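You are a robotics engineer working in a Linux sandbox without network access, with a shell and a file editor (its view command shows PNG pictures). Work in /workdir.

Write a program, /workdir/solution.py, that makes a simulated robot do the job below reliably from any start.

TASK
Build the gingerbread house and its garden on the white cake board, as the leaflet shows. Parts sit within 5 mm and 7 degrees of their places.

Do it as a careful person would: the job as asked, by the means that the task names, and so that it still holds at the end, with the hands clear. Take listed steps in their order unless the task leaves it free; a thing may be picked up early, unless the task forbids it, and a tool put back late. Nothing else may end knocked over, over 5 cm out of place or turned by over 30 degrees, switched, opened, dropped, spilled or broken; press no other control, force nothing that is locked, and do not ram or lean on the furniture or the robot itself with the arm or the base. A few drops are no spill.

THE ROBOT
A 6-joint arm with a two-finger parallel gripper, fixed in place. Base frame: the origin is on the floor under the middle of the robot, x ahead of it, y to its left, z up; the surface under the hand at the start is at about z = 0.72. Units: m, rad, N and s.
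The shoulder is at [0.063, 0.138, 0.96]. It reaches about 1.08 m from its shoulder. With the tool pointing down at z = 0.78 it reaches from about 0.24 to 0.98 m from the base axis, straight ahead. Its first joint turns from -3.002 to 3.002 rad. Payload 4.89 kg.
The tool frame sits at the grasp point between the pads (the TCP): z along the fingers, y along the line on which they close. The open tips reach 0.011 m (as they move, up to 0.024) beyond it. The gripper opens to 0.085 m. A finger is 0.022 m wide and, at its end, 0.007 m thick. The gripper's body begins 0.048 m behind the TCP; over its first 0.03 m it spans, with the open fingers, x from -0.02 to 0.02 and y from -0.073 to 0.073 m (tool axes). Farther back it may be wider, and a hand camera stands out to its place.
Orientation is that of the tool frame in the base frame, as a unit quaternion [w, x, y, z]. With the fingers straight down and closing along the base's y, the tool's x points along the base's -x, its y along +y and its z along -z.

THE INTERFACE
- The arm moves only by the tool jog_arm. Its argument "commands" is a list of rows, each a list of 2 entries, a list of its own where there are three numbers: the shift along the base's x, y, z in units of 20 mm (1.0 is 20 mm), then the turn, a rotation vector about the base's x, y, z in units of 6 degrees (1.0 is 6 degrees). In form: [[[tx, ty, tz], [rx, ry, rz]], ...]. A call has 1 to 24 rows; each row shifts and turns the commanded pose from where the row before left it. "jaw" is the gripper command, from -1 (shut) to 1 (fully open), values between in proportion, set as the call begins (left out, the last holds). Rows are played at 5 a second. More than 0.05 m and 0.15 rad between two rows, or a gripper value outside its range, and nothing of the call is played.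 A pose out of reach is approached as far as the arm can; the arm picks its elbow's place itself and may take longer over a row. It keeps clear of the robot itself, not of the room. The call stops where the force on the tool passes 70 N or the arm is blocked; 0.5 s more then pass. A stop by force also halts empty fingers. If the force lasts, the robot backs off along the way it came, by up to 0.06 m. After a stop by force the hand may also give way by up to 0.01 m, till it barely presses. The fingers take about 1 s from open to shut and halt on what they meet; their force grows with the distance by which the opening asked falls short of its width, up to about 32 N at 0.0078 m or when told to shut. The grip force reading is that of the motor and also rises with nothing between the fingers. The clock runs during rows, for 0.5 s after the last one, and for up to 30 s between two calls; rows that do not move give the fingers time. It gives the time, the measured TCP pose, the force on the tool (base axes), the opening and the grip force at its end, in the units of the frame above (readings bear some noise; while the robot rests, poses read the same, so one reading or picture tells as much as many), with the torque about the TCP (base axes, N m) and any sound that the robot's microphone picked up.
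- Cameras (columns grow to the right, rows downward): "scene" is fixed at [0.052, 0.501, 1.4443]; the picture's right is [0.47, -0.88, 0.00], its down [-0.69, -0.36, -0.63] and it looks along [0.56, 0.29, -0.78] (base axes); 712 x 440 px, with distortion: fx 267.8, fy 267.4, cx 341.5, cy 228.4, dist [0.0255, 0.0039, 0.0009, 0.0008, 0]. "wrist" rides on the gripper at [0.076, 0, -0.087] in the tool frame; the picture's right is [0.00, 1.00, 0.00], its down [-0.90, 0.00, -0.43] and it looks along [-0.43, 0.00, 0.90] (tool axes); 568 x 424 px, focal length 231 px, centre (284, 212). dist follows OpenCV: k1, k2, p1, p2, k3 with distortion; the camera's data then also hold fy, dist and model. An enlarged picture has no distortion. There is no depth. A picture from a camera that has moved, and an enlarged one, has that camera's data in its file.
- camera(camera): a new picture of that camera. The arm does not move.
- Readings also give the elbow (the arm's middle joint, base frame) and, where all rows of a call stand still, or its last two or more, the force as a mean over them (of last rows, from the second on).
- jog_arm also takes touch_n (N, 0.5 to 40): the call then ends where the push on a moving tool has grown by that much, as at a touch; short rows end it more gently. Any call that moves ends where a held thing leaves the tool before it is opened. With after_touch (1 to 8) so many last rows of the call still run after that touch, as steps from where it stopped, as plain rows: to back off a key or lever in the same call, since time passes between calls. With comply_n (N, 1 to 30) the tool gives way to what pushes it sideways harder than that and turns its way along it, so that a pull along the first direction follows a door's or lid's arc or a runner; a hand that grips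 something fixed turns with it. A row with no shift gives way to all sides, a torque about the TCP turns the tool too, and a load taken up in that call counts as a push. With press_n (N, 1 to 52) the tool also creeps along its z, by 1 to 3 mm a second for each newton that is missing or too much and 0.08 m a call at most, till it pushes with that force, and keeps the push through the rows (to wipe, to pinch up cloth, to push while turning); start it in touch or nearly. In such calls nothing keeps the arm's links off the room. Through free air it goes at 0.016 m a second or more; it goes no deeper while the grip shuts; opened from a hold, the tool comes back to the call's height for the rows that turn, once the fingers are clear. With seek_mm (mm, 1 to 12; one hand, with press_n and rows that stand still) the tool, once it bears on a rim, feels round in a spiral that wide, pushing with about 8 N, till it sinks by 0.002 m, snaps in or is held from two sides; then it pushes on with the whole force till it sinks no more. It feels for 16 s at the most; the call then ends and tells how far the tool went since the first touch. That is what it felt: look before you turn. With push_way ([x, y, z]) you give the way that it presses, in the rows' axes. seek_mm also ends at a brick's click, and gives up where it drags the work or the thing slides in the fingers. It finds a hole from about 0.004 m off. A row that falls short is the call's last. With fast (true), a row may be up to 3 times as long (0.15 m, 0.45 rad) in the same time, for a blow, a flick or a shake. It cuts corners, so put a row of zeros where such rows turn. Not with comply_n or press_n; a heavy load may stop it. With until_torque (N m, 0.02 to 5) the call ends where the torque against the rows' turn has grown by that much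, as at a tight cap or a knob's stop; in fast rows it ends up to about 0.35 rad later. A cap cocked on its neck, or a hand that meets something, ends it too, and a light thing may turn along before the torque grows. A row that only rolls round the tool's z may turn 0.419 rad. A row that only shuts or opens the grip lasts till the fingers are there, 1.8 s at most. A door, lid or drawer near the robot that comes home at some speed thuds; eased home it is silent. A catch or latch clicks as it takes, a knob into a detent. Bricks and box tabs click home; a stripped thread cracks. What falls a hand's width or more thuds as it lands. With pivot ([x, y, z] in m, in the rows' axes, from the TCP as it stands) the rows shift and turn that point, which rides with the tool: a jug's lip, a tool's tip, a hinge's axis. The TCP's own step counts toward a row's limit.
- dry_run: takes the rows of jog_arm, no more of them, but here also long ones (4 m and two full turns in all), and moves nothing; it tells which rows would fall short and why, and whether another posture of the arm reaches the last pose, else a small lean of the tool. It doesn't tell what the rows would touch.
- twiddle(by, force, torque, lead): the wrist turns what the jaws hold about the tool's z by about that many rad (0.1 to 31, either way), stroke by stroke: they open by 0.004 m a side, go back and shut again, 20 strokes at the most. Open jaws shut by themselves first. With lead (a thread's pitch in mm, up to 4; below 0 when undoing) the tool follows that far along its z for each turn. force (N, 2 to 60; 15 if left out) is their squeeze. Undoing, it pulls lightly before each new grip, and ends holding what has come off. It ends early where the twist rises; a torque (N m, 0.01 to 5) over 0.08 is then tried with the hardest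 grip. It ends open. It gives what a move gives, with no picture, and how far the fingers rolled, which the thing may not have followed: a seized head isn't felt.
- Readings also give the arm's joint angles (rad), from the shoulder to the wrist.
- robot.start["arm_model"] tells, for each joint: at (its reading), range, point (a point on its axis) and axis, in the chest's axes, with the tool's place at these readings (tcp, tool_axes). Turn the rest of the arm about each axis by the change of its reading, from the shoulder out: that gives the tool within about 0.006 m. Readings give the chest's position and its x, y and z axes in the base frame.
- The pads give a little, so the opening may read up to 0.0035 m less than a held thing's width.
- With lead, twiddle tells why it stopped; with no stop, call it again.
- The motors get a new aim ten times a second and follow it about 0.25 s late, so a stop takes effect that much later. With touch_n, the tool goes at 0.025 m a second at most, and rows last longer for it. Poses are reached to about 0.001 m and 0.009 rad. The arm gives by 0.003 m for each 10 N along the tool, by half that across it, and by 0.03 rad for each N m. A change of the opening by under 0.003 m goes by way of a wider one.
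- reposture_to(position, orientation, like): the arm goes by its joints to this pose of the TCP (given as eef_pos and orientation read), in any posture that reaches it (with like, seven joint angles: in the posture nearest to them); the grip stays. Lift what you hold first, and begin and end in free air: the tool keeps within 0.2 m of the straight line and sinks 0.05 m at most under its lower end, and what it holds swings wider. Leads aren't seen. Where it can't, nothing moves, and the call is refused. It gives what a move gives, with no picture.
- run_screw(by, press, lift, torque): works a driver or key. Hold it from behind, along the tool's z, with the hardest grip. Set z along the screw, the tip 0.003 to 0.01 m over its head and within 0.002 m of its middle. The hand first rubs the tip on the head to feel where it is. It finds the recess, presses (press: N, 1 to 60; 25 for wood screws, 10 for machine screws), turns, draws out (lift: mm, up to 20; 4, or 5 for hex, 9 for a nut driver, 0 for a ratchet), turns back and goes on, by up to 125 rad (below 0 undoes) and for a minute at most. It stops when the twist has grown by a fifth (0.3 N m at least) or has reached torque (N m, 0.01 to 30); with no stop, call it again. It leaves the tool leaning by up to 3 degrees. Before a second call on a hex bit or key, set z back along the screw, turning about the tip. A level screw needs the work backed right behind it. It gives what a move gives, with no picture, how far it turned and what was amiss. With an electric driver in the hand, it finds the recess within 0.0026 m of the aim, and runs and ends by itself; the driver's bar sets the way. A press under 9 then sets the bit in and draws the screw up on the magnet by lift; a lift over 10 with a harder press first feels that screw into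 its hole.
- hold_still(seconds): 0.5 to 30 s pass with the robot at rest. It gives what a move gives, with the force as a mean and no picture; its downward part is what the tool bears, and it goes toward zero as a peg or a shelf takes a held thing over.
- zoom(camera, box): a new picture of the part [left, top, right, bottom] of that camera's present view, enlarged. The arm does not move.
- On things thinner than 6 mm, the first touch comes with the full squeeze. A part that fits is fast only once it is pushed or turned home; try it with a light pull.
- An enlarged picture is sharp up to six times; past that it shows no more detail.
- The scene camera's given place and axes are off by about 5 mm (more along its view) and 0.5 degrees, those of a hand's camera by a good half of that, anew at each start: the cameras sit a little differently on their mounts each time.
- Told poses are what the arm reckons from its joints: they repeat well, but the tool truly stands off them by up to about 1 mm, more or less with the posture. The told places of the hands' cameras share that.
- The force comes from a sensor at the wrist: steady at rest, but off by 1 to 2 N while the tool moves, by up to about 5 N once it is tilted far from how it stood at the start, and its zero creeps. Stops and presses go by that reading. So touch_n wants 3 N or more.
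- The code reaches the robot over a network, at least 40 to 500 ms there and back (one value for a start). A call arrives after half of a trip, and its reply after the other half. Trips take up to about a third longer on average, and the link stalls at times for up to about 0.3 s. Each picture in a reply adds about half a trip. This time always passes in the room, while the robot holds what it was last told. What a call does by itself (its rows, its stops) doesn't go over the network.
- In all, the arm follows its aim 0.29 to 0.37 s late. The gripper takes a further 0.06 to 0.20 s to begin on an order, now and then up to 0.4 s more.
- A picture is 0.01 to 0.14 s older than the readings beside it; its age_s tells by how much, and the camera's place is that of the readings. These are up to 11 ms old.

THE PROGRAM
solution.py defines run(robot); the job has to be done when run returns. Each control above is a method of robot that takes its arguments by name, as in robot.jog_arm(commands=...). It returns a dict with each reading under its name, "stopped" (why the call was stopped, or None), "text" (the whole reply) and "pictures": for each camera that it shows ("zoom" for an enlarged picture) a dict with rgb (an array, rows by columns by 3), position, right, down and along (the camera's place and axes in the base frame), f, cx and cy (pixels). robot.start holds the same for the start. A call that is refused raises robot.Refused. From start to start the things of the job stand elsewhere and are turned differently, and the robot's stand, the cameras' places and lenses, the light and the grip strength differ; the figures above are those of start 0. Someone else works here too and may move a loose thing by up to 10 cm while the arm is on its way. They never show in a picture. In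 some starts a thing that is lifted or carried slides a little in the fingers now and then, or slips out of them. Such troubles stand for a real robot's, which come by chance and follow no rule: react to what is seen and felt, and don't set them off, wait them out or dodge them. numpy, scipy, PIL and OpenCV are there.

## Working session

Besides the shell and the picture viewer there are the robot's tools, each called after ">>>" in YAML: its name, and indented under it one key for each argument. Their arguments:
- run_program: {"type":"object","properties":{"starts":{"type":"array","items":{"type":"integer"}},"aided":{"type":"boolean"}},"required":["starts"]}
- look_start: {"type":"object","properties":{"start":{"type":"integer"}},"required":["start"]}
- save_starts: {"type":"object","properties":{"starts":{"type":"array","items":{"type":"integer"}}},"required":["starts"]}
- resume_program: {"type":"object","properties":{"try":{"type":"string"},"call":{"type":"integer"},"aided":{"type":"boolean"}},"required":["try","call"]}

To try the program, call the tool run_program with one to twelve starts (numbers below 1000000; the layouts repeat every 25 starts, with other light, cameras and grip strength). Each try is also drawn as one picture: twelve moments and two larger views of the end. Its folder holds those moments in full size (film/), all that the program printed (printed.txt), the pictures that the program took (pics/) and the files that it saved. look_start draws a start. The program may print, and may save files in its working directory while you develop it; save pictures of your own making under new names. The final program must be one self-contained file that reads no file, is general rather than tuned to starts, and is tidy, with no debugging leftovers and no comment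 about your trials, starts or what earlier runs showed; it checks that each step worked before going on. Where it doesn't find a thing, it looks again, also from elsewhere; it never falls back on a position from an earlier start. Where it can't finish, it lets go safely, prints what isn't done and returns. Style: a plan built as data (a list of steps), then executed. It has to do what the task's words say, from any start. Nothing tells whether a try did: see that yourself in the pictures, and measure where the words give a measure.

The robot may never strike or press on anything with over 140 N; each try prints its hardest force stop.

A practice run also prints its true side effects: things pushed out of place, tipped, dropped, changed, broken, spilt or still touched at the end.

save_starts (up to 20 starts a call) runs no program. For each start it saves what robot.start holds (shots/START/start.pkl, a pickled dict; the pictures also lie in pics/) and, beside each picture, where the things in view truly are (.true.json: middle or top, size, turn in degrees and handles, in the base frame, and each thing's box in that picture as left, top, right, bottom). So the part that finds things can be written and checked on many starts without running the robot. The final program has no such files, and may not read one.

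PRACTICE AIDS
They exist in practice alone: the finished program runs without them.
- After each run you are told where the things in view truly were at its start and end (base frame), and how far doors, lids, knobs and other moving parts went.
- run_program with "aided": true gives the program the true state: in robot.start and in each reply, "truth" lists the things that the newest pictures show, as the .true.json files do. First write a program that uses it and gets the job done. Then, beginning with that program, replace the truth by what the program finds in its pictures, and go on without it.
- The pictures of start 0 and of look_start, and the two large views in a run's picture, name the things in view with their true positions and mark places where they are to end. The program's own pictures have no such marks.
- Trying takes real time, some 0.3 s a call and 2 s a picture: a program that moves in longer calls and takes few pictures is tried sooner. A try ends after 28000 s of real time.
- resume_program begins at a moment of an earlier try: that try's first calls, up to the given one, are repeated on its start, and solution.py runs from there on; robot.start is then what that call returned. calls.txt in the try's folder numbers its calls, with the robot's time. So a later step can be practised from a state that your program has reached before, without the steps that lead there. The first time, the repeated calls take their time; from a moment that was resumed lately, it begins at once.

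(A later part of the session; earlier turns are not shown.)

>>> run_program:
  starts: [575,576,578,587]

```text
start 575: the program ran to its end; ended at 736 s after 370 calls; force stops 0; side effects: none; picture: runs/027_start575/film.png
truly, at the start (base frame, m): slotted cake board middle [0.48, 0.476, 0.729], turned -43.0 degrees; gingerbread gable middle [0.235, 0.709, 0.781], turned -45.0 degrees; gingerbread wall middle [0.172, 0.665, 0.759], turned -45.0 degrees; gingerbread roof middle [0.622, 0.259, 0.738], turned -45.0 degrees; gingerbread fence middle [0.13, 0.615, 0.751], turned -45.0 degrees; tree biscuit foot middle [0.333, 0.609, 0.762], turned -45.0 degrees; tree biscuit tip middle [0.672, 0.365, 0.766], turned -45.0 degrees; pink lollipop middle [0.837, 0.357, 0.727], turned -18.0 degrees; gingerbread gable middle [0.288, 0.762, 0.781], turned -45.0 degrees; gingerbread wall middle [0.257, 0.58, 0.759], turned -45.0 degrees; gingerbread roof middle [0.702, 0.18, 0.738], turned -45.0 degrees; gingerbread fence middle [0.208, 0.537, 0.751], turned -45.0 degrees; tree biscuit foot middle [0.387, 0.662, 0.762], turned -45.0 degrees; tree biscuit tip middle [0.73, 0.307, 0.766], turned -45.0 degrees; pink lollipop middle [0.812, 0.093, 0.727], turned -56.0 degrees; gingerbread chimney middle [0.879, 0.298, 0.741], turned 143.0 degrees
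truly, at the end (base frame, m): slotted cake board middle [0.48, 0.476, 0.729], turned -43.0 degrees; gingerbread gable middle [0.235, 0.709, 0.781], turned -45.0 degrees; gingerbread wall middle [0.172, 0.665, 0.759], turned -45.0 degrees; gingerbread roof middle [0.622, 0.259, 0.738], turned -45.0 degrees; gingerbread fence middle [0.48, 0.351, 0.747], turned 137.0 degrees; tree biscuit foot middle [0.382, 0.525, 0.759], turned 138.0 degrees; tree biscuit tip middle [0.382, 0.525, 0.776], turned 48.0 degrees; pink lollipop middle [0.613, 0.455, 0.761], turned 110.0 degrees; gingerbread gable middle [0.288, 0.762, 0.781], turned -45.0 degrees; gingerbread wall middle [0.257, 0.58, 0.759], turned -45.0 degrees; gingerbread roof middle [0.702, 0.18, 0.738], turned -45.0 degrees; gingerbread fence middle [0.356, 0.465, 0.747], turned 137.0 degrees; tree biscuit foot middle [0.538, 0.382, 0.759], turned 137.0 degrees; tree biscuit tip middle [0.539, 0.382, 0.776], turned 48.0 degrees; pink lollipop middle [0.447, 0.609, 0.761], turned 129.0 degrees; gingerbread chimney middle [0.88, 0.299, 0.741], turned 143.0 degrees
The house and its garden are built.

start 576: the program ran to its end; ended at 644 s after 398 calls; force stops 0; side effects: none; picture: runs/027_start576/film.png
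truly, at the start (base frame, m): slotted cake board middle [0.431, 0.495, 0.729], turned -45.0 degrees; gingerbread gable middle [0.203, 0.748, 0.781], turned -46.0 degrees; gingerbread wall middle [0.14, 0.706, 0.759], turned -46.0 degrees; gingerbread roof middle [0.571, 0.317, 0.738], turned -60.0 degrees; gingerbread fence middle [0.096, 0.658, 0.751], turned -46.0 degrees; tree biscuit foot middle [0.3, 0.647, 0.762], turned -46.0 degrees; tree biscuit tip middle [0.636, 0.41, 0.766], turned -45.0 degrees; pink lollipop middle [0.567, 0.053, 0.72], turned 152.0 degrees; gingerbread gable middle [0.257, 0.8, 0.781], turned -46.0 degrees; gingerbread wall middle [0.222, 0.619, 0.759], turned -46.0 degrees; gingerbread roof middle [0.799, 0.161, 0.734], turned 22.0 degrees; gingerbread fence middle [0.172, 0.578, 0.751], turned -46.0 degrees; tree biscuit foot middle [0.354, 0.699, 0.762], turned -46.0 degrees; tree biscuit tip middle [0.694, 0.352, 0.766], turned -45.0 degrees; pink lollipop middle [0.825, 0.276, 0.727], turned -23.0 degrees; gingerbread chimney middle [0.742, 0.034, 0.741], turned -16.0 degrees
truly, at the end (base frame, m): slotted cake board middle [0.431, 0.495, 0.729], turned -45.0 degrees; gingerbread gable middle [0.204, 0.74, 0.781], turned -48.0 degrees; gingerbread wall middle [0.139, 0.7, 0.759], turned -48.0 degrees; gingerbread roof middle [0.571, 0.317, 0.738], turned -60.0 degrees; gingerbread fence middle [0.094, 0.653, 0.751], turned -48.0 degrees; tree biscuit foot middle [0.309, 0.693, 0.738], turned -34.0 degrees; tree biscuit tip middle [0.636, 0.41, 0.766], turned -45.0 degrees; pink lollipop middle [0.407, 0.629, 0.761], turned 162.0 degrees; gingerbread gable middle [0.26, 0.79, 0.781], turned -48.0 degrees; gingerbread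 wall middle [0.219, 0.61, 0.759], turned -48.0 degrees; gingerbread roof middle [0.799, 0.161, 0.734], turned 22.0 degrees; gingerbread fence middle [0.167, 0.571, 0.751], turned -48.0 degrees; tree biscuit foot middle [0.335, 0.549, 0.759], turned -45.0 degrees; tree biscuit tip middle [0.694, 0.352, 0.766], turned -45.0 degrees; pink lollipop middle [0.566, 0.47, 0.761], turned 76.0 degrees; gingerbread chimney middle [0.742, 0.034, 0.741], turned -16.0 degrees
ABORT right tree foot: no part for it can be found and reached

start 578: the program ran to its end; ended at 1150 s after 563 calls; force stops 0; side effects: none; picture: runs/027_start578/film.png
truly, at the start (base frame, m): slotted cake board middle [0.537, 0.53, 0.729], turned -45.0 degrees; gingerbread gable middle [0.317, 0.79, 0.781], turned -48.0 degrees; gingerbread wall middle [0.252, 0.75, 0.759], turned -48.0 degrees; gingerbread roof middle [0.602, 0.281, 0.738], turned 25.0 degrees; gingerbread fence middle [0.207, 0.703, 0.751], turned -48.0 degrees; tree biscuit foot middle [0.41, 0.686, 0.762], turned -48.0 degrees; tree biscuit tip middle [0.742, 0.445, 0.766], turned -45.0 degrees; pink lollipop middle [0.729, 0.235, 0.736], turned 48.0 degrees; gingerbread gable middle [0.373, 0.84, 0.781], turned -48.0 degrees; gingerbread wall middle [0.332, 0.66, 0.759], turned -48.0 degrees; gingerbread roof middle [1.052, 0.345, 0.729], turned 27.0 degrees; gingerbread fence middle [0.28, 0.621, 0.751], turned -48.0 degrees; tree biscuit foot middle [0.466, 0.736, 0.762], turned -48.0 degrees; tree biscuit tip middle [0.8, 0.387, 0.766], turned -45.0 degrees; pink lollipop middle [0.829, 0.444, 0.731], turned 118.0 degrees; gingerbread chimney middle [0.912, 0.137, 0.741], turned -61.0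 degrees
truly, at the end (base frame, m): slotted cake board middle [0.537, 0.53, 0.729], turned -45.0 degrees; gingerbread gable middle [0.317, 0.79, 0.781], turned -48.0 degrees; gingerbread wall middle [0.252, 0.75, 0.759], turned -48.0 degrees; gingerbread roof middle [0.602, 0.281, 0.738], turned 25.0 degrees; gingerbread fence middle [0.412, 0.545, 0.762], turned 76.0 degrees; tree biscuit foot middle [0.441, 0.585, 0.759], turned -45.0 degrees; tree biscuit tip middle [0.442, 0.585, 0.777], turned 40.0 degrees; pink lollipop middle [0.511, 0.665, 0.761], turned 149.0 degrees; gingerbread gable middle [0.373, 0.84, 0.781], turned -48.0 degrees; gingerbread wall middle [0.332, 0.66, 0.759], turned -48.0 degrees; gingerbread roof middle [1.052, 0.345, 0.729], turned 27.0 degrees; gingerbread fence middle [0.411, 0.525, 0.747], turned 135.0 degrees; tree biscuit foot middle [0.591, 0.434, 0.759], turned 135.0 degrees; tree biscuit tip middle [0.591, 0.434, 0.776], turned 45.0 degrees; pink lollipop middle [0.669, 0.504, 0.761], turned 128.0 degrees; red gumdrop middle [0.486, 0.511, 0.743], turned 10.0 degrees
ABORT right fence: no part for it can be found and reached

start 587: the program ran to its end; ended at 664 s after 375 calls; force stops 0; side effects: none; picture: runs/027_start587/film.png
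truly, at the start (base frame, m): slotted cake board middle [0.451, 0.439, 0.729], turned 27.0 degrees; gingerbread gable middle [0.233, 0.708, 0.781], turned -45.0 degrees; gingerbread wall middle [0.171, 0.665, 0.759], turned -45.0 degrees; gingerbread roof middle [0.634, 0.277, 0.738], turned -70.0 degrees; gingerbread fence middle [0.128, 0.615, 0.751], turned -45.0 degrees; tree biscuit foot middle [0.332, 0.609, 0.762], turned -45.0 degrees; tree biscuit tip middle [0.672, 0.375, 0.766], turned -45.0 degrees; pink lollipop middle [0.595, 0.116, 0.732], turned -80.0 degrees; gingerbread gable middle [0.286, 0.761, 0.781], turned -45.0 degrees; gingerbread wall middle [0.255, 0.579, 0.759], turned -45.0 degrees; gingerbread roof middle [0.701, 0.19, 0.738], turned -45.0 degrees; gingerbread fence middle [0.205, 0.537, 0.751], turned -45.0 degrees; tree biscuit foot middle [0.385, 0.661, 0.762], turned -45.0 degrees; tree biscuit tip middle [0.73, 0.317, 0.766], turned -45.0 degrees; pink lollipop middle [0.882, 0.21, 0.727], turned 169.0 degrees; gingerbread chimney middle [0.917, 0.172, 0.741], turned -103.0 degrees
truly, at the end (base frame, m): slotted cake board middle [0.451, 0.439, 0.729], turned 27.0 degrees; gingerbread gable middle [0.233, 0.708, 0.781], turned -45.0 degrees; gingerbread wall middle [0.171, 0.665, 0.759], turned -45.0 degrees; gingerbread roof middle [0.634, 0.277, 0.738], turned -70.0 degrees; gingerbread fence middle [0.569, 0.396, 0.747], turned -153.0 degrees; tree biscuit foot middle [0.371, 0.364, 0.759], turned -153.0 degrees; tree biscuit tip middle [0.37, 0.363, 0.776], turned 118.0 degrees; pink lollipop middle [0.317, 0.455, 0.761], turned 61.0 degrees; gingerbread gable middle [0.286, 0.761, 0.781], turned -45.0 degrees; gingerbread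 wall middle [0.255, 0.579, 0.759], turned -45.0 degrees; gingerbread roof middle [0.701, 0.19, 0.738], turned -45.0 degrees; gingerbread fence middle [0.418, 0.319, 0.747], turned -152.0 degrees; tree biscuit foot middle [0.559, 0.461, 0.759], turned -153.0 degrees; tree biscuit tip middle [0.559, 0.461, 0.776], turned 117.0 degrees; pink lollipop middle [0.516, 0.559, 0.761], turned 139.0 degrees; gingerbread chimney middle [0.917, 0.172, 0.741], turned -103.0 degrees
The house and its garden are built.
```

```bash
cd /workdir/dev; python3 st.py 027 -a 2>&1 | cut -c1-260
```

```text
575 c36 L lol 41>40 L50(0.1 -0.3 0.1|0.5 0.6 -0.4) @-0.6 T 2.5/3.3
575 c64 R lol 41>40 L78(0.1 -0.4 0.0|0.1 0.8 -0.1) @12.5 @0.2 T 0.6/0.6
575 c98 L foot 0>0 L111(-0.3 -0.6 0.0|-0.0 -0.0 -0.3) @0.2 T 0.4/0.2
575 c123 R foot 0>0 L136(-0.5 -0.4 -0.0|0.0 -0.0 -0.2) @11.1 @0.3 T 0.8/0.1
575 c151 L tip 0>0 L163(0.2 -0.6 0.0|-0.0 -0.0 -0.0) @0.7 T 0.9/0.1
575 c174 R tip 0>0 L186(0.1 -0.7 0.0|-0.0 -0.0 -0.1) @1.0 T 1.0/0.2
575 c199 red gumdrop 18>20 L211(0.4 -0.3 0.2|0.3 0.0 -0.1) @-0.6 T 0.4/0.4
575 c221 yellow gumdrop 2>0 L233(-0.1 -0.1 -0.3|0.0 0.4 -0.0) @0.1 T 0.7/0.2
575 c245 orange gumdrop 33>60P L258(0.0 0.0 0.0|0.0 0.0 0.0) @-0.1
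575 c262 orange gumdrop 2>0 L275(0.0 -0.1 -0.1|0.0 0.2 -0.0) @0.0 T 0.3/0.1
575 c287 purple gumdrop 8>10 L299(0.4 -0.4 0.0|0.2 0.2 -0.0) @0.2 T 1.0/0.2
575 c313 L fence 0>0 L326(-1.0 -0.7 -0.0|0.0 -0.0 -0.4) @0.5 T 0.4/0.2
575 c344 R fence 0>0 L357(-0.7 -0.7 -0.0|0.0 -0.0 -0.4) @0.0 T 1.0/0.2
575 smooth 0 END c370 t736 real 877
576 c32 L lol 34>30 L45(0.5 0.1 0.3|0.6 -0.4 -0.4) @-0.1 T 2.4/1.4
576 c55 R lol 9>8P L67(0.5 0.4 0.4|0.1 0.7 1.0) @0.2
576 c71 R lol 33>50 L86(0.2 0.3 0.3|0.2 -2.2 -0.2) @-0.1 T 3.8/0.5
576 c97 L foot 0>0 L109(1.6 0.1 14.7|-0.0 -0.0 0.1) @15.2 @14.7 @15.1 @15.4 @15.1 @14.5 @15.5 @15.3 @15.4 @14.8 @15.8 @15.6 @15.2 X17.0 @14.7 @14.4 @15.0 @14.7 @15.3 @13.9 @15.0 @14.2 @14.9 @14.2 @15.1 @15.0 @15.5 X17.3 TR: its part would not go into its place
576 c313 L foot TR: its part was not where it had been
576 c328 L foot TR: its part was not where it had been
576 c344 L foot F 0.1/0.0 9>0 L364(0.9 0.2 0.0|-0.0 0.0 0.1) @0.0 T 0.5/0.1
576 c378 R foot TR: no part for it can be found and reached
576 c380 R foot TR: no part for it can be found and reached
576 c382 R foot TR: no part for it can be found and reached
576 c384 R foot TR: no part for it can be found and reached
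576 c386 R foot TR: no part for it can be found and reached
576 c388 R foot TR: no part for it can be found and reached
576 c390 R foot TR: no part for it can be found and reached
576 c392 R foot TR: no part for it can be found and reached
576 c394 R foot TR: no part for it can be found and reached
576 c396 R foot TR: no part for it can be found and reached
576 smooth 0 ABORT right tree foot: no part for it can be found and reached END c398 t644 real 883
578 c32 L lol 26>40 L45(-0.2 -0.0 -0.1|-0.2 -23.0 0.1) @0.2 T 3.4/2.5
578 c59 R lol 8>18P L72(-0.1 0.4 -0.0|-0.1 -0.3 -0.1) @-1.1
578 c77 R lol 42>40 L91(0.3 0.3 0.2|-0.6 0.3 0.5) @0.3 T 0.7/0.3
578 c102 L foot 0>0 L114(0.1 0.7 0.0|-0.0 -0.0 0.2) @12.2 @14.6 @13.9 @2.7 T 0.3/0.2
578 c142 R foot 0>0 L155(0.3 0.5 0.0|-0.0 -0.0 0.2) @-0.1 T 0.7/0.0
578 c165 L tip 0>0 TR: stopped in row 1: the held thing left t
578 c184 L tip 0>0 L196(-0.8 0.4 -0.0|-0.0 0.0 -0.0) @0.4 T 0.4/0.1
578 c211 R tip 0>0 L223(-0.4 0.4 -0.0|-0.0 0.0 0.1) @0.6 T 0.5/0.1
578 c234 red gumdrop 1>0P L246(-0.8 0.3 -0.1|0.0 -0.1 -0.2) @0.1
578 c250 red gumdrop 32>60P L265(0.3 0.3 0.1|-0.1 -0.3 -0.1) @-0.4
578 c270 red gumdrop 3>0 L284(0.0 0.0 0.0|0.0 0.0 0.0) @-0.6 T 0.7/0.6
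578 c297 yellow gumdrop 2>0 L309(0.0 0.0 0.0|0.0 0.0 0.0) @-0.3 T 0.6/0.2
578 c320 orange gumdrop 1>0 L332(0.0 0.0 0.0|0.0 0.0 0.0) @0.5 F 2.8/179.4
578 c348 orange gumdrop TR: its part was not where it had been
578 c358 orange gumdrop F 1.2/0.1 TR: no part for it can be found and reached
578 c368 orange gumdrop T 1.8/0.3
578 c374 purple gumdrop 3>0 L386(0.1 0.2 0.1|-0.0 -0.0 -0.0) TR: the cake board had been moved PB @-0.5
578 c399 purple gumdrop 4>0 L412(0.2 0.2 0.2|-0.0 -0.1 -0.0) @-0.8 T 0.5/0.2
578 c422 L fence 0>0 L435(0.2 0.4 0.0|-0.0 0.0 0.2) X12.2 X11.4 @9.8 X9.8 @9.8 X9.8 @9.6 X9.6 @0.1 T 0.7/0.1
578 c490 R fence 0>0 TR: stopped in row 22: the held thing left 
578 c509 R fence F 0.4/0.1 TR: no part for it can be found and reached
578 c515 R fence F 0.3/0.0 TR: no part for it can be found and reached
578 c521 R fence F 0.1/0.0 TR: no part for it can be found and reached
578 c527 R fence F 0.1/0.0 TR: no part for it can be found and reached
578 c533 R fence F 0.2/0.0 TR: no part for it can be found and reached
578 c539 R fence F 0.3/0.0 TR: no part for it can be found and reached
578 c545 R fence F 0.2/0.1 TR: no part for it can be found and reached
578 c551 R fence F 0.5/0.1 TR: no part for it can be found and reached
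578 c557 R fence F 0.2/0.0 TR: no part for it can be found and reached
578 smooth 0 ABORT right fence: no part for it can be found and reached END c563 t1150 real 1311
587 c32 L lol 6>2P L45(0.3 -0.7 1.1|0.4 -3.8 -0.4) @0.9
587 c49 L lol 41>40 L63(0.3 -0.1 0.2|0.4 0.8 -0.3) @0.4 T 1.0/0.2
587 c79 R lol 23>50 L92(-0.0 -0.3 0.1|-1.5 8.7 2.1) @0.3 T 2.6/2.0
587 c103 L foot 0>0 L115(-0.4 -0.8 -0.0|0.0 0.0 -0.2) @9.2 @8.9 @-2.8 T 0.5/0.2
587 c140 R foot 0>0 L152(-0.5 -0.6 -0.0|0.0 0.0 -0.4) @0.2 T 0.5/0.1
587 c166 L tip 0>0 L179(-0.0 -0.8 0.0|0.0 -0.0 0.2) @0.6 T 0.7/0.1
587 c190 R tip 0>0 L203(0.5 -0.5 0.0|-0.0 -0.0 -0.1) @-0.2 T 0.4/0.2
587 c214 red gumdrop 3>0 L226(0.1 -0.1 -0.1|0.0 0.4 0.0) @-0.0 T 0.6/0.3
587 c239 yellow gumdrop 9>10 L251(0.5 -0.3 0.1|0.2 0.4 -0.0) @-0.1 T 0.5/0.3
587 c262 orange gumdrop 3>0 L274(0.0 0.0 0.0|0.0 0.0 0.0) @-0.6 T 0.5/0.1
587 c292 purple gumdrop 3>0 L304(0.1 -0.2 0.1|0.0 -0.0 0.0) @-0.2 T 1.0/0.2
587 c318 L fence 0>0 L331(-1.1 -0.7 0.0|-0.0 -0.0 -0.3) @2.8 T 1.1/0.3
587 c347 R fence 0>0 L359(-0.8 -0.7 0.0|-0.0 -0.0 -0.4) @2.9 T 1.7/0.3
587 smooth 0 END c375 t663 real 808
```

```bash
cd /workdir; ls; ls dev src; wc -l src/*; ls runs | tail -8
```

```text
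dev
old
pics
runs
shots
show_truth.py
solution.py
src
start0
dev:
_built.py
base.py
colours.py
dims.py
ev.py
exp1.py
exp10.py
exp11.py
exp12.py
exp13.py
exp14.py
exp2.py
exp3.py
exp4.py
exp5.py
exp6.py
exp7.py
exp8.py
exp9.py
exp_common.py
fake.py
garden.py
lib.py
meas_board.py
meas_board2.py
mk.sh
pr.py
scene34.pkl
scene37.pkl
scene39.pkl
scene42.pkl
scene43.pkl
scene44.pkl
scene45.pkl
scene47.pkl
spy.py
st.py
sub.py
t1.py
t10.py
t11.py
t12.py
t13.py
t14.py
t15.py
t16.py
t17.py
t18.py
t19.py
t2.py
t20.py
t21.py
t22.py
t23.py
t24.py
t25.py
t26.py
t27.py
t28.py
t3.py
t4.py
t5.py
t6.py
t7.py
t8.py
t9.py
vis.py
vs.py

src:
a_geometry.py
b_parts.py
b_plan.py
b_robot.py
c_vision.py
d_arm.py
e_scene.py
f_find.py
g_look.py
h_grasp.py
i_hand.py
j_job.py
   209 src/a_geometry.py
   110 src/b_parts.py
    69 src/b_plan.py
    81 src/b_robot.py
   318 src/c_vision.py
   107 src/d_arm.py
   190 src/e_scene.py
   387 src/f_find.py
   161 src/g_look.py
   196 src/h_grasp.py
   230 src/i_hand.py
   160 src/j_job.py
  2218 total
026_start550
026_start553
026_start554
026_start559
027_start575
027_start576
027_start578
027_start587
```

```bash
cd /workdir; cat src/a_geometry.py src/b_parts.py src/b_plan.py src/b_robot.py
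```

```text
"""Builds the gingerbread house and its garden on the slotted cake board.

The hand camera finds the board and every part by fitting their known shapes to its pictures.
PLAN lists the leaflet's steps; each is planned against a model of the table, carried out and checked.
"""
from contextlib import suppress
from dataclasses import dataclass
from functools import lru_cache
from itertools import combinations, product

import cv2
import numpy as np
from scipy.ndimage import gaussian_filter1d, maximum_filter1d
from scipy.optimize import least_squares
from scipy.spatial import ConvexHull, cKDTree
from scipy.spatial.transform import Rotation

MM = 0.001
DEG = np.pi / 180
UP = np.array([0.0, 0.0, 1.0])


class Trouble(Exception):
    """A move or a look did not go as it should."""


# ---------------------------------------------------------------- poses (4 x 4 matrices)

def frame(axes=None, origin=(0, 0, 0)):
    pose = np.eye(4)
    if axes is not None:
        pose[:3, :3] = axes
    pose[:3, 3] = origin
    return pose


def shift(x, y, z):
    return frame(origin=(x, y, z))


def turn(x, y, z):
    return frame(Rotation.from_rotvec([x, y, z]).as_matrix())


def inverse(pose):
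    return frame(pose[:3, :3].T, -pose[:3, :3].T @ pose[:3, 3])


def carry(pose, points):
    return np.asarray(points) @ pose[:3, :3].T + pose[:3, 3]


def moved(pose, by):
    return shift(*by) @ pose


def nudged(pose, step):
    """The pose after a shift and a turn (six numbers) in its own axes."""
    return pose @ shift(*step[:3]) @ turn(*step[3:])


def pivoted(pose, point, rotation):
    """The pose after a turn in its own axes, about a point of its own."""
    return pose @ shift(*point) @ rotation @ inverse(shift(*point))


def offset(start, end):
    """The step that nudges start to end."""
    between = inverse(start) @ end
    return np.r_[between[:3, 3], Rotation.from_matrix(between[:3, :3]).as_rotvec()]


def unit(vectors):
    return vectors / np.maximum(np.linalg.norm(vectors, axis=-1, keepdims=True), 1e-12)


def angle_between(a, b):
    return float(np.arccos(np.clip(unit(a) @ unit(b), -1, 1)))


def heading(vector):
    return float(np.arctan2(vector[1], vector[0]))


def level(angle):
    return np.array([np.cos(angle), np.sin(angle), 0.0])


def wrapped(angle):
    return (angle + np.pi) % (2 * np.pi) - np.pi


def swing(a, b):
    """The smallest turn that takes direction a to direction b."""
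    return turn(*(unit(np.cross(a, b)) * angle_between(a, b)))


def scattered(points, count):
    """So many of the points, as far from each other as may be."""
    chosen, gaps = [], np.linalg.norm(points - points.mean(0), axis=1)
    for _ in range(min(count, len(points))):
        chosen.append(gaps.argmax())
        reach = np.linalg.norm(points - points[chosen[-1]], axis=1)
        gaps = np.minimum(gaps, reach) if len(chosen) > 1 else reach
    return points[chosen]


# ---------------------------------------------------------------- solids

class Solid:
    """A closed surface through a stack of rings, all of one colour."""

    def __init__(self, rings, colour):
        rings = np.asarray(rings, float) * MM
        axis = unit(rings[-1].mean(0) - rings[0].mean(0))
        if np.cross(rings[0], np.roll(rings[0], -1, 0)).sum(0) @ axis < 0:
            rings = rings[:, ::-1]
        count, around = rings.shape[:2]
        index = np.arange(count * around).reshape(count, around)
        after = np.roll(index, -1, 1)
        self.colour, self.points, self.caps = colour, rings.reshape(-1, 3), (index[0], index[-1])
        self.quads = np.stack([index[:-1], after[:-1], after[1:], index[1:]], -1).reshape(-1, 4)
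        corners = self.points[self.quads]
        sides = unit(np.cross(corners[:, 2] - corners[:, 0], corners[:, 3] - corners[:, 1]))
        self.normals = np.vstack([sides, -axis, axis])
        self.middles = np.vstack([corners.mean(1), rings[0].mean(0), rings[-1].mean(0)])
        faces = np.vstack([np.full(around, len(sides)), index[:-1], np.full(around, len(sides) + 1)])
        along_rings = np.stack([index, after, faces[1:], faces[:-1]], -1)
        across_rings = np.stack([index[1:], index[:-1], index[:-1], np.roll(index[:-1], 1, 1)], -1)
        self.edges = np.vstack([along_rings.reshape(-1, 4), across_rings.reshape(-1, 4)])

    def facing(self, eye):
        return np.einsum("ij,ij->i", self.normals, eye - self.middles) > 0

    def rim(self, eye):
        """The ends of the edges that part the seen side from the hidden one, all in one sense."""
        seen = self.facing(eye)
        left, right = seen[self.edges[:, 2]], seen[self.edges[:, 3]]
        ends = np.where(left[:, None], self.edges[:, :2], self.edges[:, 1::-1])[left != right]
        return self.points[ends[:, 0]], self.points[ends[:, 1]]

    def paint(self, mask, pixels, eye):
        seen = self.facing(eye)
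        fixed = np.round(np.clip(pixels - 0.5, -4000, 4000) * 16).astype(np.int32)
        for quad in self.quads[seen[:-2]]:
            cv2.fillConvexPoly(mask, fixed[quad], 1, shift=4)
        for cap, shown in zip(self.caps, seen[-2:]):
            if shown:
                cv2.fillPoly(mask, [fixed[cap]], 1, shift=4)

    def cloud(self, gap):
        """Points all over the surface, about gap apart."""
        def ticks(length):
            return np.linspace(0, 1, int(length / gap) + 2)

        points = []
        for a, b, c, d in self.points[self.quads]:
            s, t = ticks(np.linalg.norm(b - a))[:, None, None], ticks(np.linalg.norm(d - a))[None, :, None]
            points.append(((a + s * (b - a)) * (1 - t) + (d + s * (c - d)) * t).reshape(-1, 3))
        flat = np.argsort(abs(self.normals[-1]))[:2]
        for cap in self.caps:
            ring = self.points[cap]
            low, high = ring.min(0), ring.max(0)
            grid = np.stack(np.meshgrid(*[np.arange(a, b + 1e-9, gap) for a, b in zip(low, high)]), -1).reshape(-1, 3)
            contour = (ring[:, flat] / MM).astype(np.float32)
            points.append(grid[[cv2.pointPolygonTest(contour, tuple(p[flat] / MM), False) >= 0 for p in grid]])
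        points = np.vstack(points)
        return points[np.unique(np.round(points / (0.6 * gap)), axis=0, return_index=True)[1]]


def inset(outline, by):
    """A polygon drawn in by so much on every side."""
    along = unit(np.roll(outline, -1, 0) - outline)
    inward = along[:, ::-1] * [-1, 1] * np.sign(cv2.contourArea(outline.astype(np.float32), True))
    before = np.roll(inward, 1, 0)
    return outline + by * (inward + before) / np.maximum(1 + (inward * before).sum(1), 0.6)[:, None]


def slab(outline, low, high, colour, bevel=0.0):
    """An outline in x and y, from z = low to high (mm)."""
    outline = np.asarray(outline, float)
    layers = [(bevel, low), (0, low + bevel), (0, high - bevel), (bevel, high)] if bevel else [(0, low), (0, high)]
    return Solid([np.c_[inset(outline, by), np.full(len(outline), z)] for by, z in layers], colour)


def upright(half_outline, thickness, colour, bevel=0.5):
    """A symmetric outline in x and z, given by its right half from the bottom up, so thick in y (mm)."""
    outline = list(half_outline) + [(-x, z) for x, z in reversed(half_outline) if x]
    flat = slab(outline, -thickness / 2, thickness / 2, colour, bevel)
    return Solid(flat.points.reshape(-1, len(outline), 3)[..., [0, 2, 1]] / MM, colour)


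def circle(radius, at=(0, 0), corners=24):
    angles = np.arange(corners) * 2 * np.pi / corners
    return np.c_[np.cos(angles), np.sin(angles)] * radius + at


def rectangle(length, width, at=(0, 0), corner=0.0):
    signs = np.array([(1, 1), (-1, 1), (-1, -1), (1, -1)])
    middles = signs * (length / 2 - corner, width / 2 - corner) + at
    if not corner:
        return middles
    arcs = np.tile(circle(corner, corners=16), (2, 1))
    return np.vstack([middle + arcs[4 * k:4 * k + 5] for k, middle in enumerate(middles)])


def lathe(profile, colour, at=(0, 0)):
    """A round solid from (radius, z) pairs (mm)."""
    return Solid([np.c_[circle(radius, at), np.full(24, z)] for radius, z in profile], colour)


# ---------------------------------------------------------------- the kit (mm)

BOARD_THICK, TRAY_THICK, RAIL_HIGH = 18 * MM, 9 * MM, 9 * MM
SLOT_DEEP, SLOT_WIDE, HOLE_DEEP, WELL_DEEP = 14, 6.65, 13, 5
PITCH = 40 * DEG
RIDGE = 105 - SLOT_DEEP

SLOTS = ([rectangle(100.7, SLOT_WIDE, (0, y)) for y in (-8, 78)]
         + [rectangle(SLOT_WIDE, 70.7, (x, 35)) for x in (-47, 47)]
         + [rectangle(26.7, SLOT_WIDE, (x, -30)) for x in (-106, 106)]
         + [rectangle(60.7, SLOT_WIDE, (x, -92)) for x in (-85, 85)])
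HOLES = [circle(2.96, (x, 75), 12) for x in (-112, 112)]
WELLS = [circle(9.77, (x, y), 16) for x in (-22, 22) for y in (-50, -88)]
BOARD_EDGE = rectangle(280, 220, corner=20)
TRAY_EDGE = rectangle(260, 280, corner=16)
RACK_GROOVES, MAT_GROOVES = [(236, 0, y) for y in (-110, -45, 30, 105)], [(144, -46, 105)]     # length, x, y


def rails(grooves):
    return [slab(rectangle(length, 6, (x, y + side)), 0, RAIL_HIGH / MM, None)
            for length, x, y in grooves for side in (-6.75, 6.75)]


def down_the_middle(grooves, gap):
    """Points along grooves, in metres."""
    return np.array([(x + along, y, 0) for length, x, y in grooves for along in np.arange(15 - length / 2, length / 2 - 14, gap)]) * MM


@dataclass(eq=False)
class Shape:
    """A kind of thing. Its origin is the middle of its underside; boards have theirs on top."""
    name: str
    solids: list
    flat: bool = False      # a biscuit that stands in a slot
    round: bool = False     # the same all round its z

    def __post_init__(self):
        self.colour = self.solids[0].colour
        self.corners = np.vstack([solid.points for solid in self.solids])
        self.high = self.corners[:, 2].max()
        self.half_base = self.corners[self.corners[:, 2] < self.corners[:, 2].min() + MM, 0].max()
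        self.middle = (self.corners.min(0) + self.corners.max(0)) / 2
        self.body = (self.solids[0].points.min(0) + self.solids[0].points.max(0)) / 2
        self.radius = np.linalg.norm(self.corners - self.middle, axis=1).max()
        self.clouds = [solid.cloud(3 * MM if np.ptp(solid.points, axis=0).max() < 0.25 else 0.03) for solid in self.solids]
        self.cloud = np.vstack(self.clouds)
        self.sketch, self.flesh = scattered(self.cloud, 120), scattered(self.clouds[0], 60)


def biscuit(name, colour, half_outline):
    return Shape(name, [upright(half_outline, 6, colour)], flat=True)


def gumdrop(colour):
    profile = [(7.8, 0), (8.9, 1.3), (8.9, 12.5), (7.7, 15.9), (5.8, 18.7), (0.5, 20)]
    return Shape(colour + " gumdrop", [lathe(profile, colour)], round=True)


GABLE = biscuit("gable", "brown", [(50, 0), (50, 38.2), (57.9, 44.8), (69.2, 58.3), (63.7, 63.1), (57.5, 56.7),
                                    (0, 105)])
WALL = biscuit("wall", "brown", [(35, 0), (35, 14), (39, 14), (39, 60)])
FENCE = biscuit("fence", "brown", [(30, 0), (30, 37.1), (22.5, 44), (15, 37.1), (7.5, 44), (0, 37.1)])
FOOT = biscuit("tree foot", "green", [(13, 0), (13, 20.5), (24.7, 20.5), (12.7, 38.5), (19.7, 38.5), (9.7, 55.5),
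                                      (13.5, 55.5), (8, 67), (3.4, 67), (3.4, 43.2)])
TIP = biscuit("tree tip", "green", [(0, 29.3), (3.4, 29.3), (3.4, 0), (13, 0), (13, 6.2), (25, 6.2), (12.7, 24.5),
                                    (19.7, 24.5), (9.8, 41.5), (14.7, 41.5), (5.8, 59.5), (8.7, 59.5), (0, 75)])
ROOF = Shape("roof", [slab(rectangle(74, 120), 0, 6, "brown", 0.6),
                      lathe([(9, 6), (9, 17), (7.5, 19)], "red")])
CHIMNEY = Shape("chimney", [upright([(0, 12.8), (16.9, 0), (16.9, 39)], 22.3, "brown", 0.3),
                            slab(rectangle(33.9, 22.4), 39, 43.2, "white", 0.6)])
BALL, BALL_AT = 11, 61
LOLLIPOP = Shape("lollipop", [lathe([(BALL * np.sin(a), BALL_AT - BALL * np.cos(a))
                                     for a in np.linspace(0.2, 3.1, 13)], "pink"),
                              lathe([(2, 0), (2.5, 0.5), (2.5, 49.4)], "white")], round=True)
GUMDROPS = {colour: gumdrop(colour) for colour in ("red", "yellow", "orange", "purple")}
KIT = {GABLE: 2, WALL: 2, ROOF: 2, CHIMNEY: 1, LOLLIPOP: 2, FOOT: 2, TIP: 2, FENCE: 2, **dict.fromkeys(GUMDROPS.values(), 1)}

BOARD = Shape("cake board", [slab(BOARD_EDGE, -BOARD_THICK / MM, 0, "white")])
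RACK = Shape("cream board", [slab(TRAY_EDGE, -TRAY_THICK / MM, 0, "white")] + rails(RACK_GROOVES))
MAT = Shape("pink board", [slab(TRAY_EDGE, -TRAY_THICK / MM, 0, "mat")] + rails(MAT_GROOVES)
            + [lathe([(8.5, 0), (8.5, 16)], None, (x, 105)) for x in (58, 111)])
GROOVES = {RACK: RACK_GROOVES, MAT: MAT_GROOVES}
LEAFLET = Shape("leaflet", [upright([(210, 0), (210, 297)], 4, "white", 0)])
LEAFLET_LEAN = 26 * DEG

# The ways in which each part can rest: how it is tipped from upright, and the angle after which a turn repeats it.
ON_FACE, ON_SIDE, ON_HEAD = turn(np.pi / 2, 0, 0), turn(0, np.pi / 2, 0), turn(np.pi, 0, 0)
RESTS = {shape: [(np.eye(4), np.pi), (ON_FACE, 2 * np.pi)] for shape in (GABLE, WALL, FOOT, TIP, FENCE)}
RESTS[ROOF] = [(np.eye(4), np.pi)]
RESTS[CHIMNEY] = [(np.eye(4), np.pi), (ON_FACE, 2 * np.pi), (ON_SIDE, 2 * np.pi), (ON_HEAD, np.pi)]
RESTS[LOLLIPOP] = [(turn(0, np.arccos((BALL - 2.5) / BALL_AT), 0), 2 * np.pi)]
RESTS.update({shape: [(np.eye(4), 0), (ON_SIDE, 2 * np.pi)] for shape in GUMDROPS.values()})


def resting(shape, tipped):
    """The pose of a shape that lies so on z = 0, with the middle of its coloured body over the origin."""
    middle = carry(tipped, shape.body)
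    return shift(-middle[0], -middle[1], -carry(tipped, shape.corners)[:, 2].min()) @ tipped


def squared(shape, pose):
    """The same pose; but a round thing that lies is spun so that its y is level."""
    return pose @ turn(0, 0, heading(pose[2, :2])) if shape.round and pose[2, 2] <= 0.9 else pose


def spins(shape):
    """The turns that leave a shape as it was."""
    return [turn(0, 0, angle) for angle in np.arange(0, 360, 15 if shape.round else 180) * DEG]


# ---------------------------------------------------------------- the plan

@dataclass(eq=False)
class Step:
    name: str
    shape: Shape
    place: np.ndarray       # the part's pose on the cake board, or on the part that it slides over
    socket: float = 0.0     # how far it sinks into a slot, hole or well
    needs: tuple = ()       # the steps whose parts it rests on
    over: str = None        # the step whose part it slides over


def seat(name, shape, x, y, socket, yaw=0):
    return Step(name, shape, shift(x * MM, y * MM, -socket * MM) @ turn(0, 0, yaw * DEG), socket * MM)


def roof(name, side):
    place = shift(0, 35 * MM, RIDGE * MM) @ turn(0, side * PITCH, 0) @ shift(side * 37.5 * MM, 0, 0)
    return Step(name, ROOF, place, needs=("back gable", "front gable"))


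def tree_tip(name, foot):
    return Step(name, TIP, shift(0, 0, SLOT_DEEP * MM) @ turn(0, 0, np.pi / 2), 23 * MM, (foot,), foot)


PLAN = [
    seat("back gable", GABLE, 0, 78, SLOT_DEEP),
    seat("front gable", GABLE, 0, -8, SLOT_DEEP),
    seat("left wall", WALL, -47, 35, SLOT_DEEP, 90),
    seat("right wall", WALL, 47, 35, SLOT_DEEP, 90),
    roof("left roof", -1),
    roof("right roof", 1),
    Step("chimney", CHIMNEY, shift(0, 35 * MM, 86.5 * MM), needs=("left roof", "right roof")),
    seat("left lollipop", LOLLIPOP, -112, 75, HOLE_DEEP),
    seat("right lollipop", LOLLIPOP, 112, 75, HOLE_DEEP),
    seat("left tree foot", FOOT, -106, -30, SLOT_DEEP),
    seat("right tree foot", FOOT, 106, -30, SLOT_DEEP),
    tree_tip("left tree tip", "left tree foot"),
    tree_tip("right tree tip", "right tree foot"),
    seat("red gumdrop", GUMDROPS["red"], -22, -50, WELL_DEEP),
    seat("yellow gumdrop", GUMDROPS["yellow"], 22, -50, WELL_DEEP),
    seat("orange gumdrop", GUMDROPS["orange"], -22, -88, WELL_DEEP),
    seat("purple gumdrop", GUMDROPS["purple"], 22, -88, WELL_DEEP),
    seat("left fence", FENCE, -85, -92, SLOT_DEEP),
    seat("right fence", FENCE, 85, -92, SLOT_DEEP),
]


def nearest_spin(shape, goal, pose):
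    """The goal, spun to the likeness of it that is nearest to a pose."""
    if shape.round:
        return frame(swing(pose[:3, 2], goal[:3, 2])[:3, :3] @ pose[:3, :3], goal[:3, 3])
    return min((goal @ spin for spin in spins(shape)), key=lambda spun: np.linalg.norm(offset(spun, pose)[3:]))


def error_of(shape, pose, goal):
    """How far a part's middle is from where it would be at the goal, and by what angle it is turned."""
    goal = nearest_spin(shape, goal, pose)
    distance = np.linalg.norm(carry(pose, shape.middle) - carry(goal, shape.middle))
    return distance, np.linalg.norm(offset(goal, pose)[3:])


def sits_right(shape, pose, goal):
    """Biscuits have to be home, as other parts rest on them; a lollipop leans in its hole."""
    distance, angle = error_of(shape, pose, goal)
    most_mm, most_degrees = (2.7, 3.2) if shape.flat else (6, 8) if shape is LOLLIPOP else (3.8, 6)
    return distance < most_mm * MM and angle < most_degrees * DEG


# ---------------------------------------------------------------- the robot's shape

CAMERA = frame(Rotation.from_matrix(np.array([[0, -0.9026, -0.4305], [1, 0, 0], [0, -0.4305, 0.9026]])).as_matrix(),
               (0.0765, 0, -0.0866))
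WIDE_FOCAL, WIDE_SIZE = 231.1, np.array([568, 424])
POINT_DOWN = frame(np.diag([-1.0, 1.0, -1.0]))
FULL_OPENING = 85 * MM


def tip_reach(opening):
    """How far the fingertips stand beyond the TCP; they swing forward as they shut."""
    return np.sqrt((57.5 * MM) ** 2 - (opening / 2 - 5.5 * MM) ** 2) - 33 * MM


@lru_cache(maxsize=64)
def gripper_balls(opening):
    """Balls (x, y, z, radius in the tool's frame) that fill out the fingers, their links and the palm."""
    half, tip = opening / 2 / MM, tip_reach(opening) / MM
    lever = 0.8 * (1 - opening / FULL_OPENING)
    pivot, knuckle = (half + 7.7, tip - 44.5), (half + 25.7, tip - 51)
    crank = (30.6 + 31.7 * np.cos(lever - 0.12), -83.5 + 31.7 * np.sin(lever - 0.12))
    links = [((half + 3.75, tip - 3.75), (half + 3.75, tip - 34), 11, 3.75),
             ((half + 10.5, tip - 15), (half + 11, tip - 42), 8, 3.75),
             (pivot, knuckle, 15, 6), (pivot, (13.2, -77.5), 19.5, 6.5), (knuckle, crank, 15, 6),
             (crank, (30.6, -83.5), 15, 7), ((28, -78), (0, -78), 30, 12)]
    balls = []
    for start, end, wide, radius in links:
        for y, z in np.linspace(start, end, int(np.linalg.norm(np.subtract(end, start)) / radius / 1.2) + 2):
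            for x in np.linspace(radius - wide, wide - radius, int((wide - radius) / radius / 0.65) + 2):
                balls += [(x, y, z, radius), (x, -y, z, radius)]
    return np.array(balls) * MM


@lru_cache(maxsize=64)
def hand_balls(opening):
    """The gripper's balls, with the fingertips' corners, the camera and the wrist."""
    corners = [(x * 11 * MM, y * (opening / 2 + out), tip_reach(opening), 0)
               for x in (-1, 1) for y in (-1, 1) for out in (0, 7 * MM)]
    body = [(83, 0, -100, 33), (52, 0, -112, 24), (0, 0, -102, 43), (0, 0, -130, 43), (0, 0, -165, 48),
            (0, 0, -205, 50), (0, 0, -245, 55), (0, 0, -275, 50)]
    return np.vstack([gripper_balls(opening), corners, np.array(body) * MM])


AXIS, SHOULDER_HIGH = np.array([0.06, 0.0, 0.0]), 0.96
UPPER_ARM, FOREARM, SIDEWAYS, WRIST, HAND = 0.425, 0.392, 0.134, 0.1, 0.2421
JOINT_RANGE = np.array([(-2.9, 2.9), (-1.6, 1.9), (0.25, 2.6), (-1.05, 4.6), (0.5, 2.64), (-2.93, 2.93)])


def skeleton(joints):
    """The tool's pose at six joint angles, and the chain of joints from the shoulder to the hand."""
    base, shoulder, elbow, pitch, yaw, roll = joints
    ahead, side = level(base), level(base + np.pi / 2)
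    chain = [AXIS + SHOULDER_HIGH * UP]
    for length, lean in ((UPPER_ARM, shoulder), (FOREARM, shoulder + elbow)):
        chain.append(chain[-1] + length * (np.sin(lean) * ahead + np.cos(lean) * UP))
    droop = shoulder + elbow - pitch
    link = np.cos(droop) * ahead - np.sin(droop) * UP
    chain += [chain[-1] + SIDEWAYS * side, chain[-1] + SIDEWAYS * side + WRIST * link]
    z = np.cos(yaw) * side + np.sin(yaw) * np.cross(side, link)
    x = -np.cos(roll) * link - np.sin(roll) * np.cross(z, link)
    return frame(np.column_stack([x, np.cross(z, x), z]), chain[-1] + HAND * z), np.array(chain)


def joints_for(tool):
    """The six joint angles that reach a pose with the elbow up, or None."""
    x, z = tool[:3, 0], tool[:3, 2]
    hub = tool[:3, 3] - HAND * z - AXIS - SHOULDER_HIGH * UP
    out = np.hypot(*hub[:2])
    if out < 2 * SIDEWAYS:
        return None
    base = heading(hub) - np.arcsin(SIDEWAYS / out)
    ahead, side = level(base), level(base + np.pi / 2)
    link = unit(np.cross(z, side))
    far, high = (hub - WRIST * link) @ ahead, hub[2] - WRIST * link[2]
    elbow = np.arccos(np.clip((far ** 2 + high ** 2 - UPPER_ARM ** 2 - FOREARM ** 2) / (2 * UPPER_ARM * FOREARM), -1, 1))
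    shoulder = np.arctan2(far, high) - np.arctan2(FOREARM * np.sin(elbow), UPPER_ARM + FOREARM * np.cos(elbow))
    joints = np.array([base, shoulder, elbow, shoulder + elbow - np.arctan2(-link[2], link @ ahead),
                       np.arccos(np.clip(z @ side, -1, 1)), np.arctan2(np.cross(x, link) @ z, -link @ x)])
    return joints if ((joints > JOINT_RANGE[:, 0]) & (joints < JOINT_RANGE[:, 1])).all() else None
```

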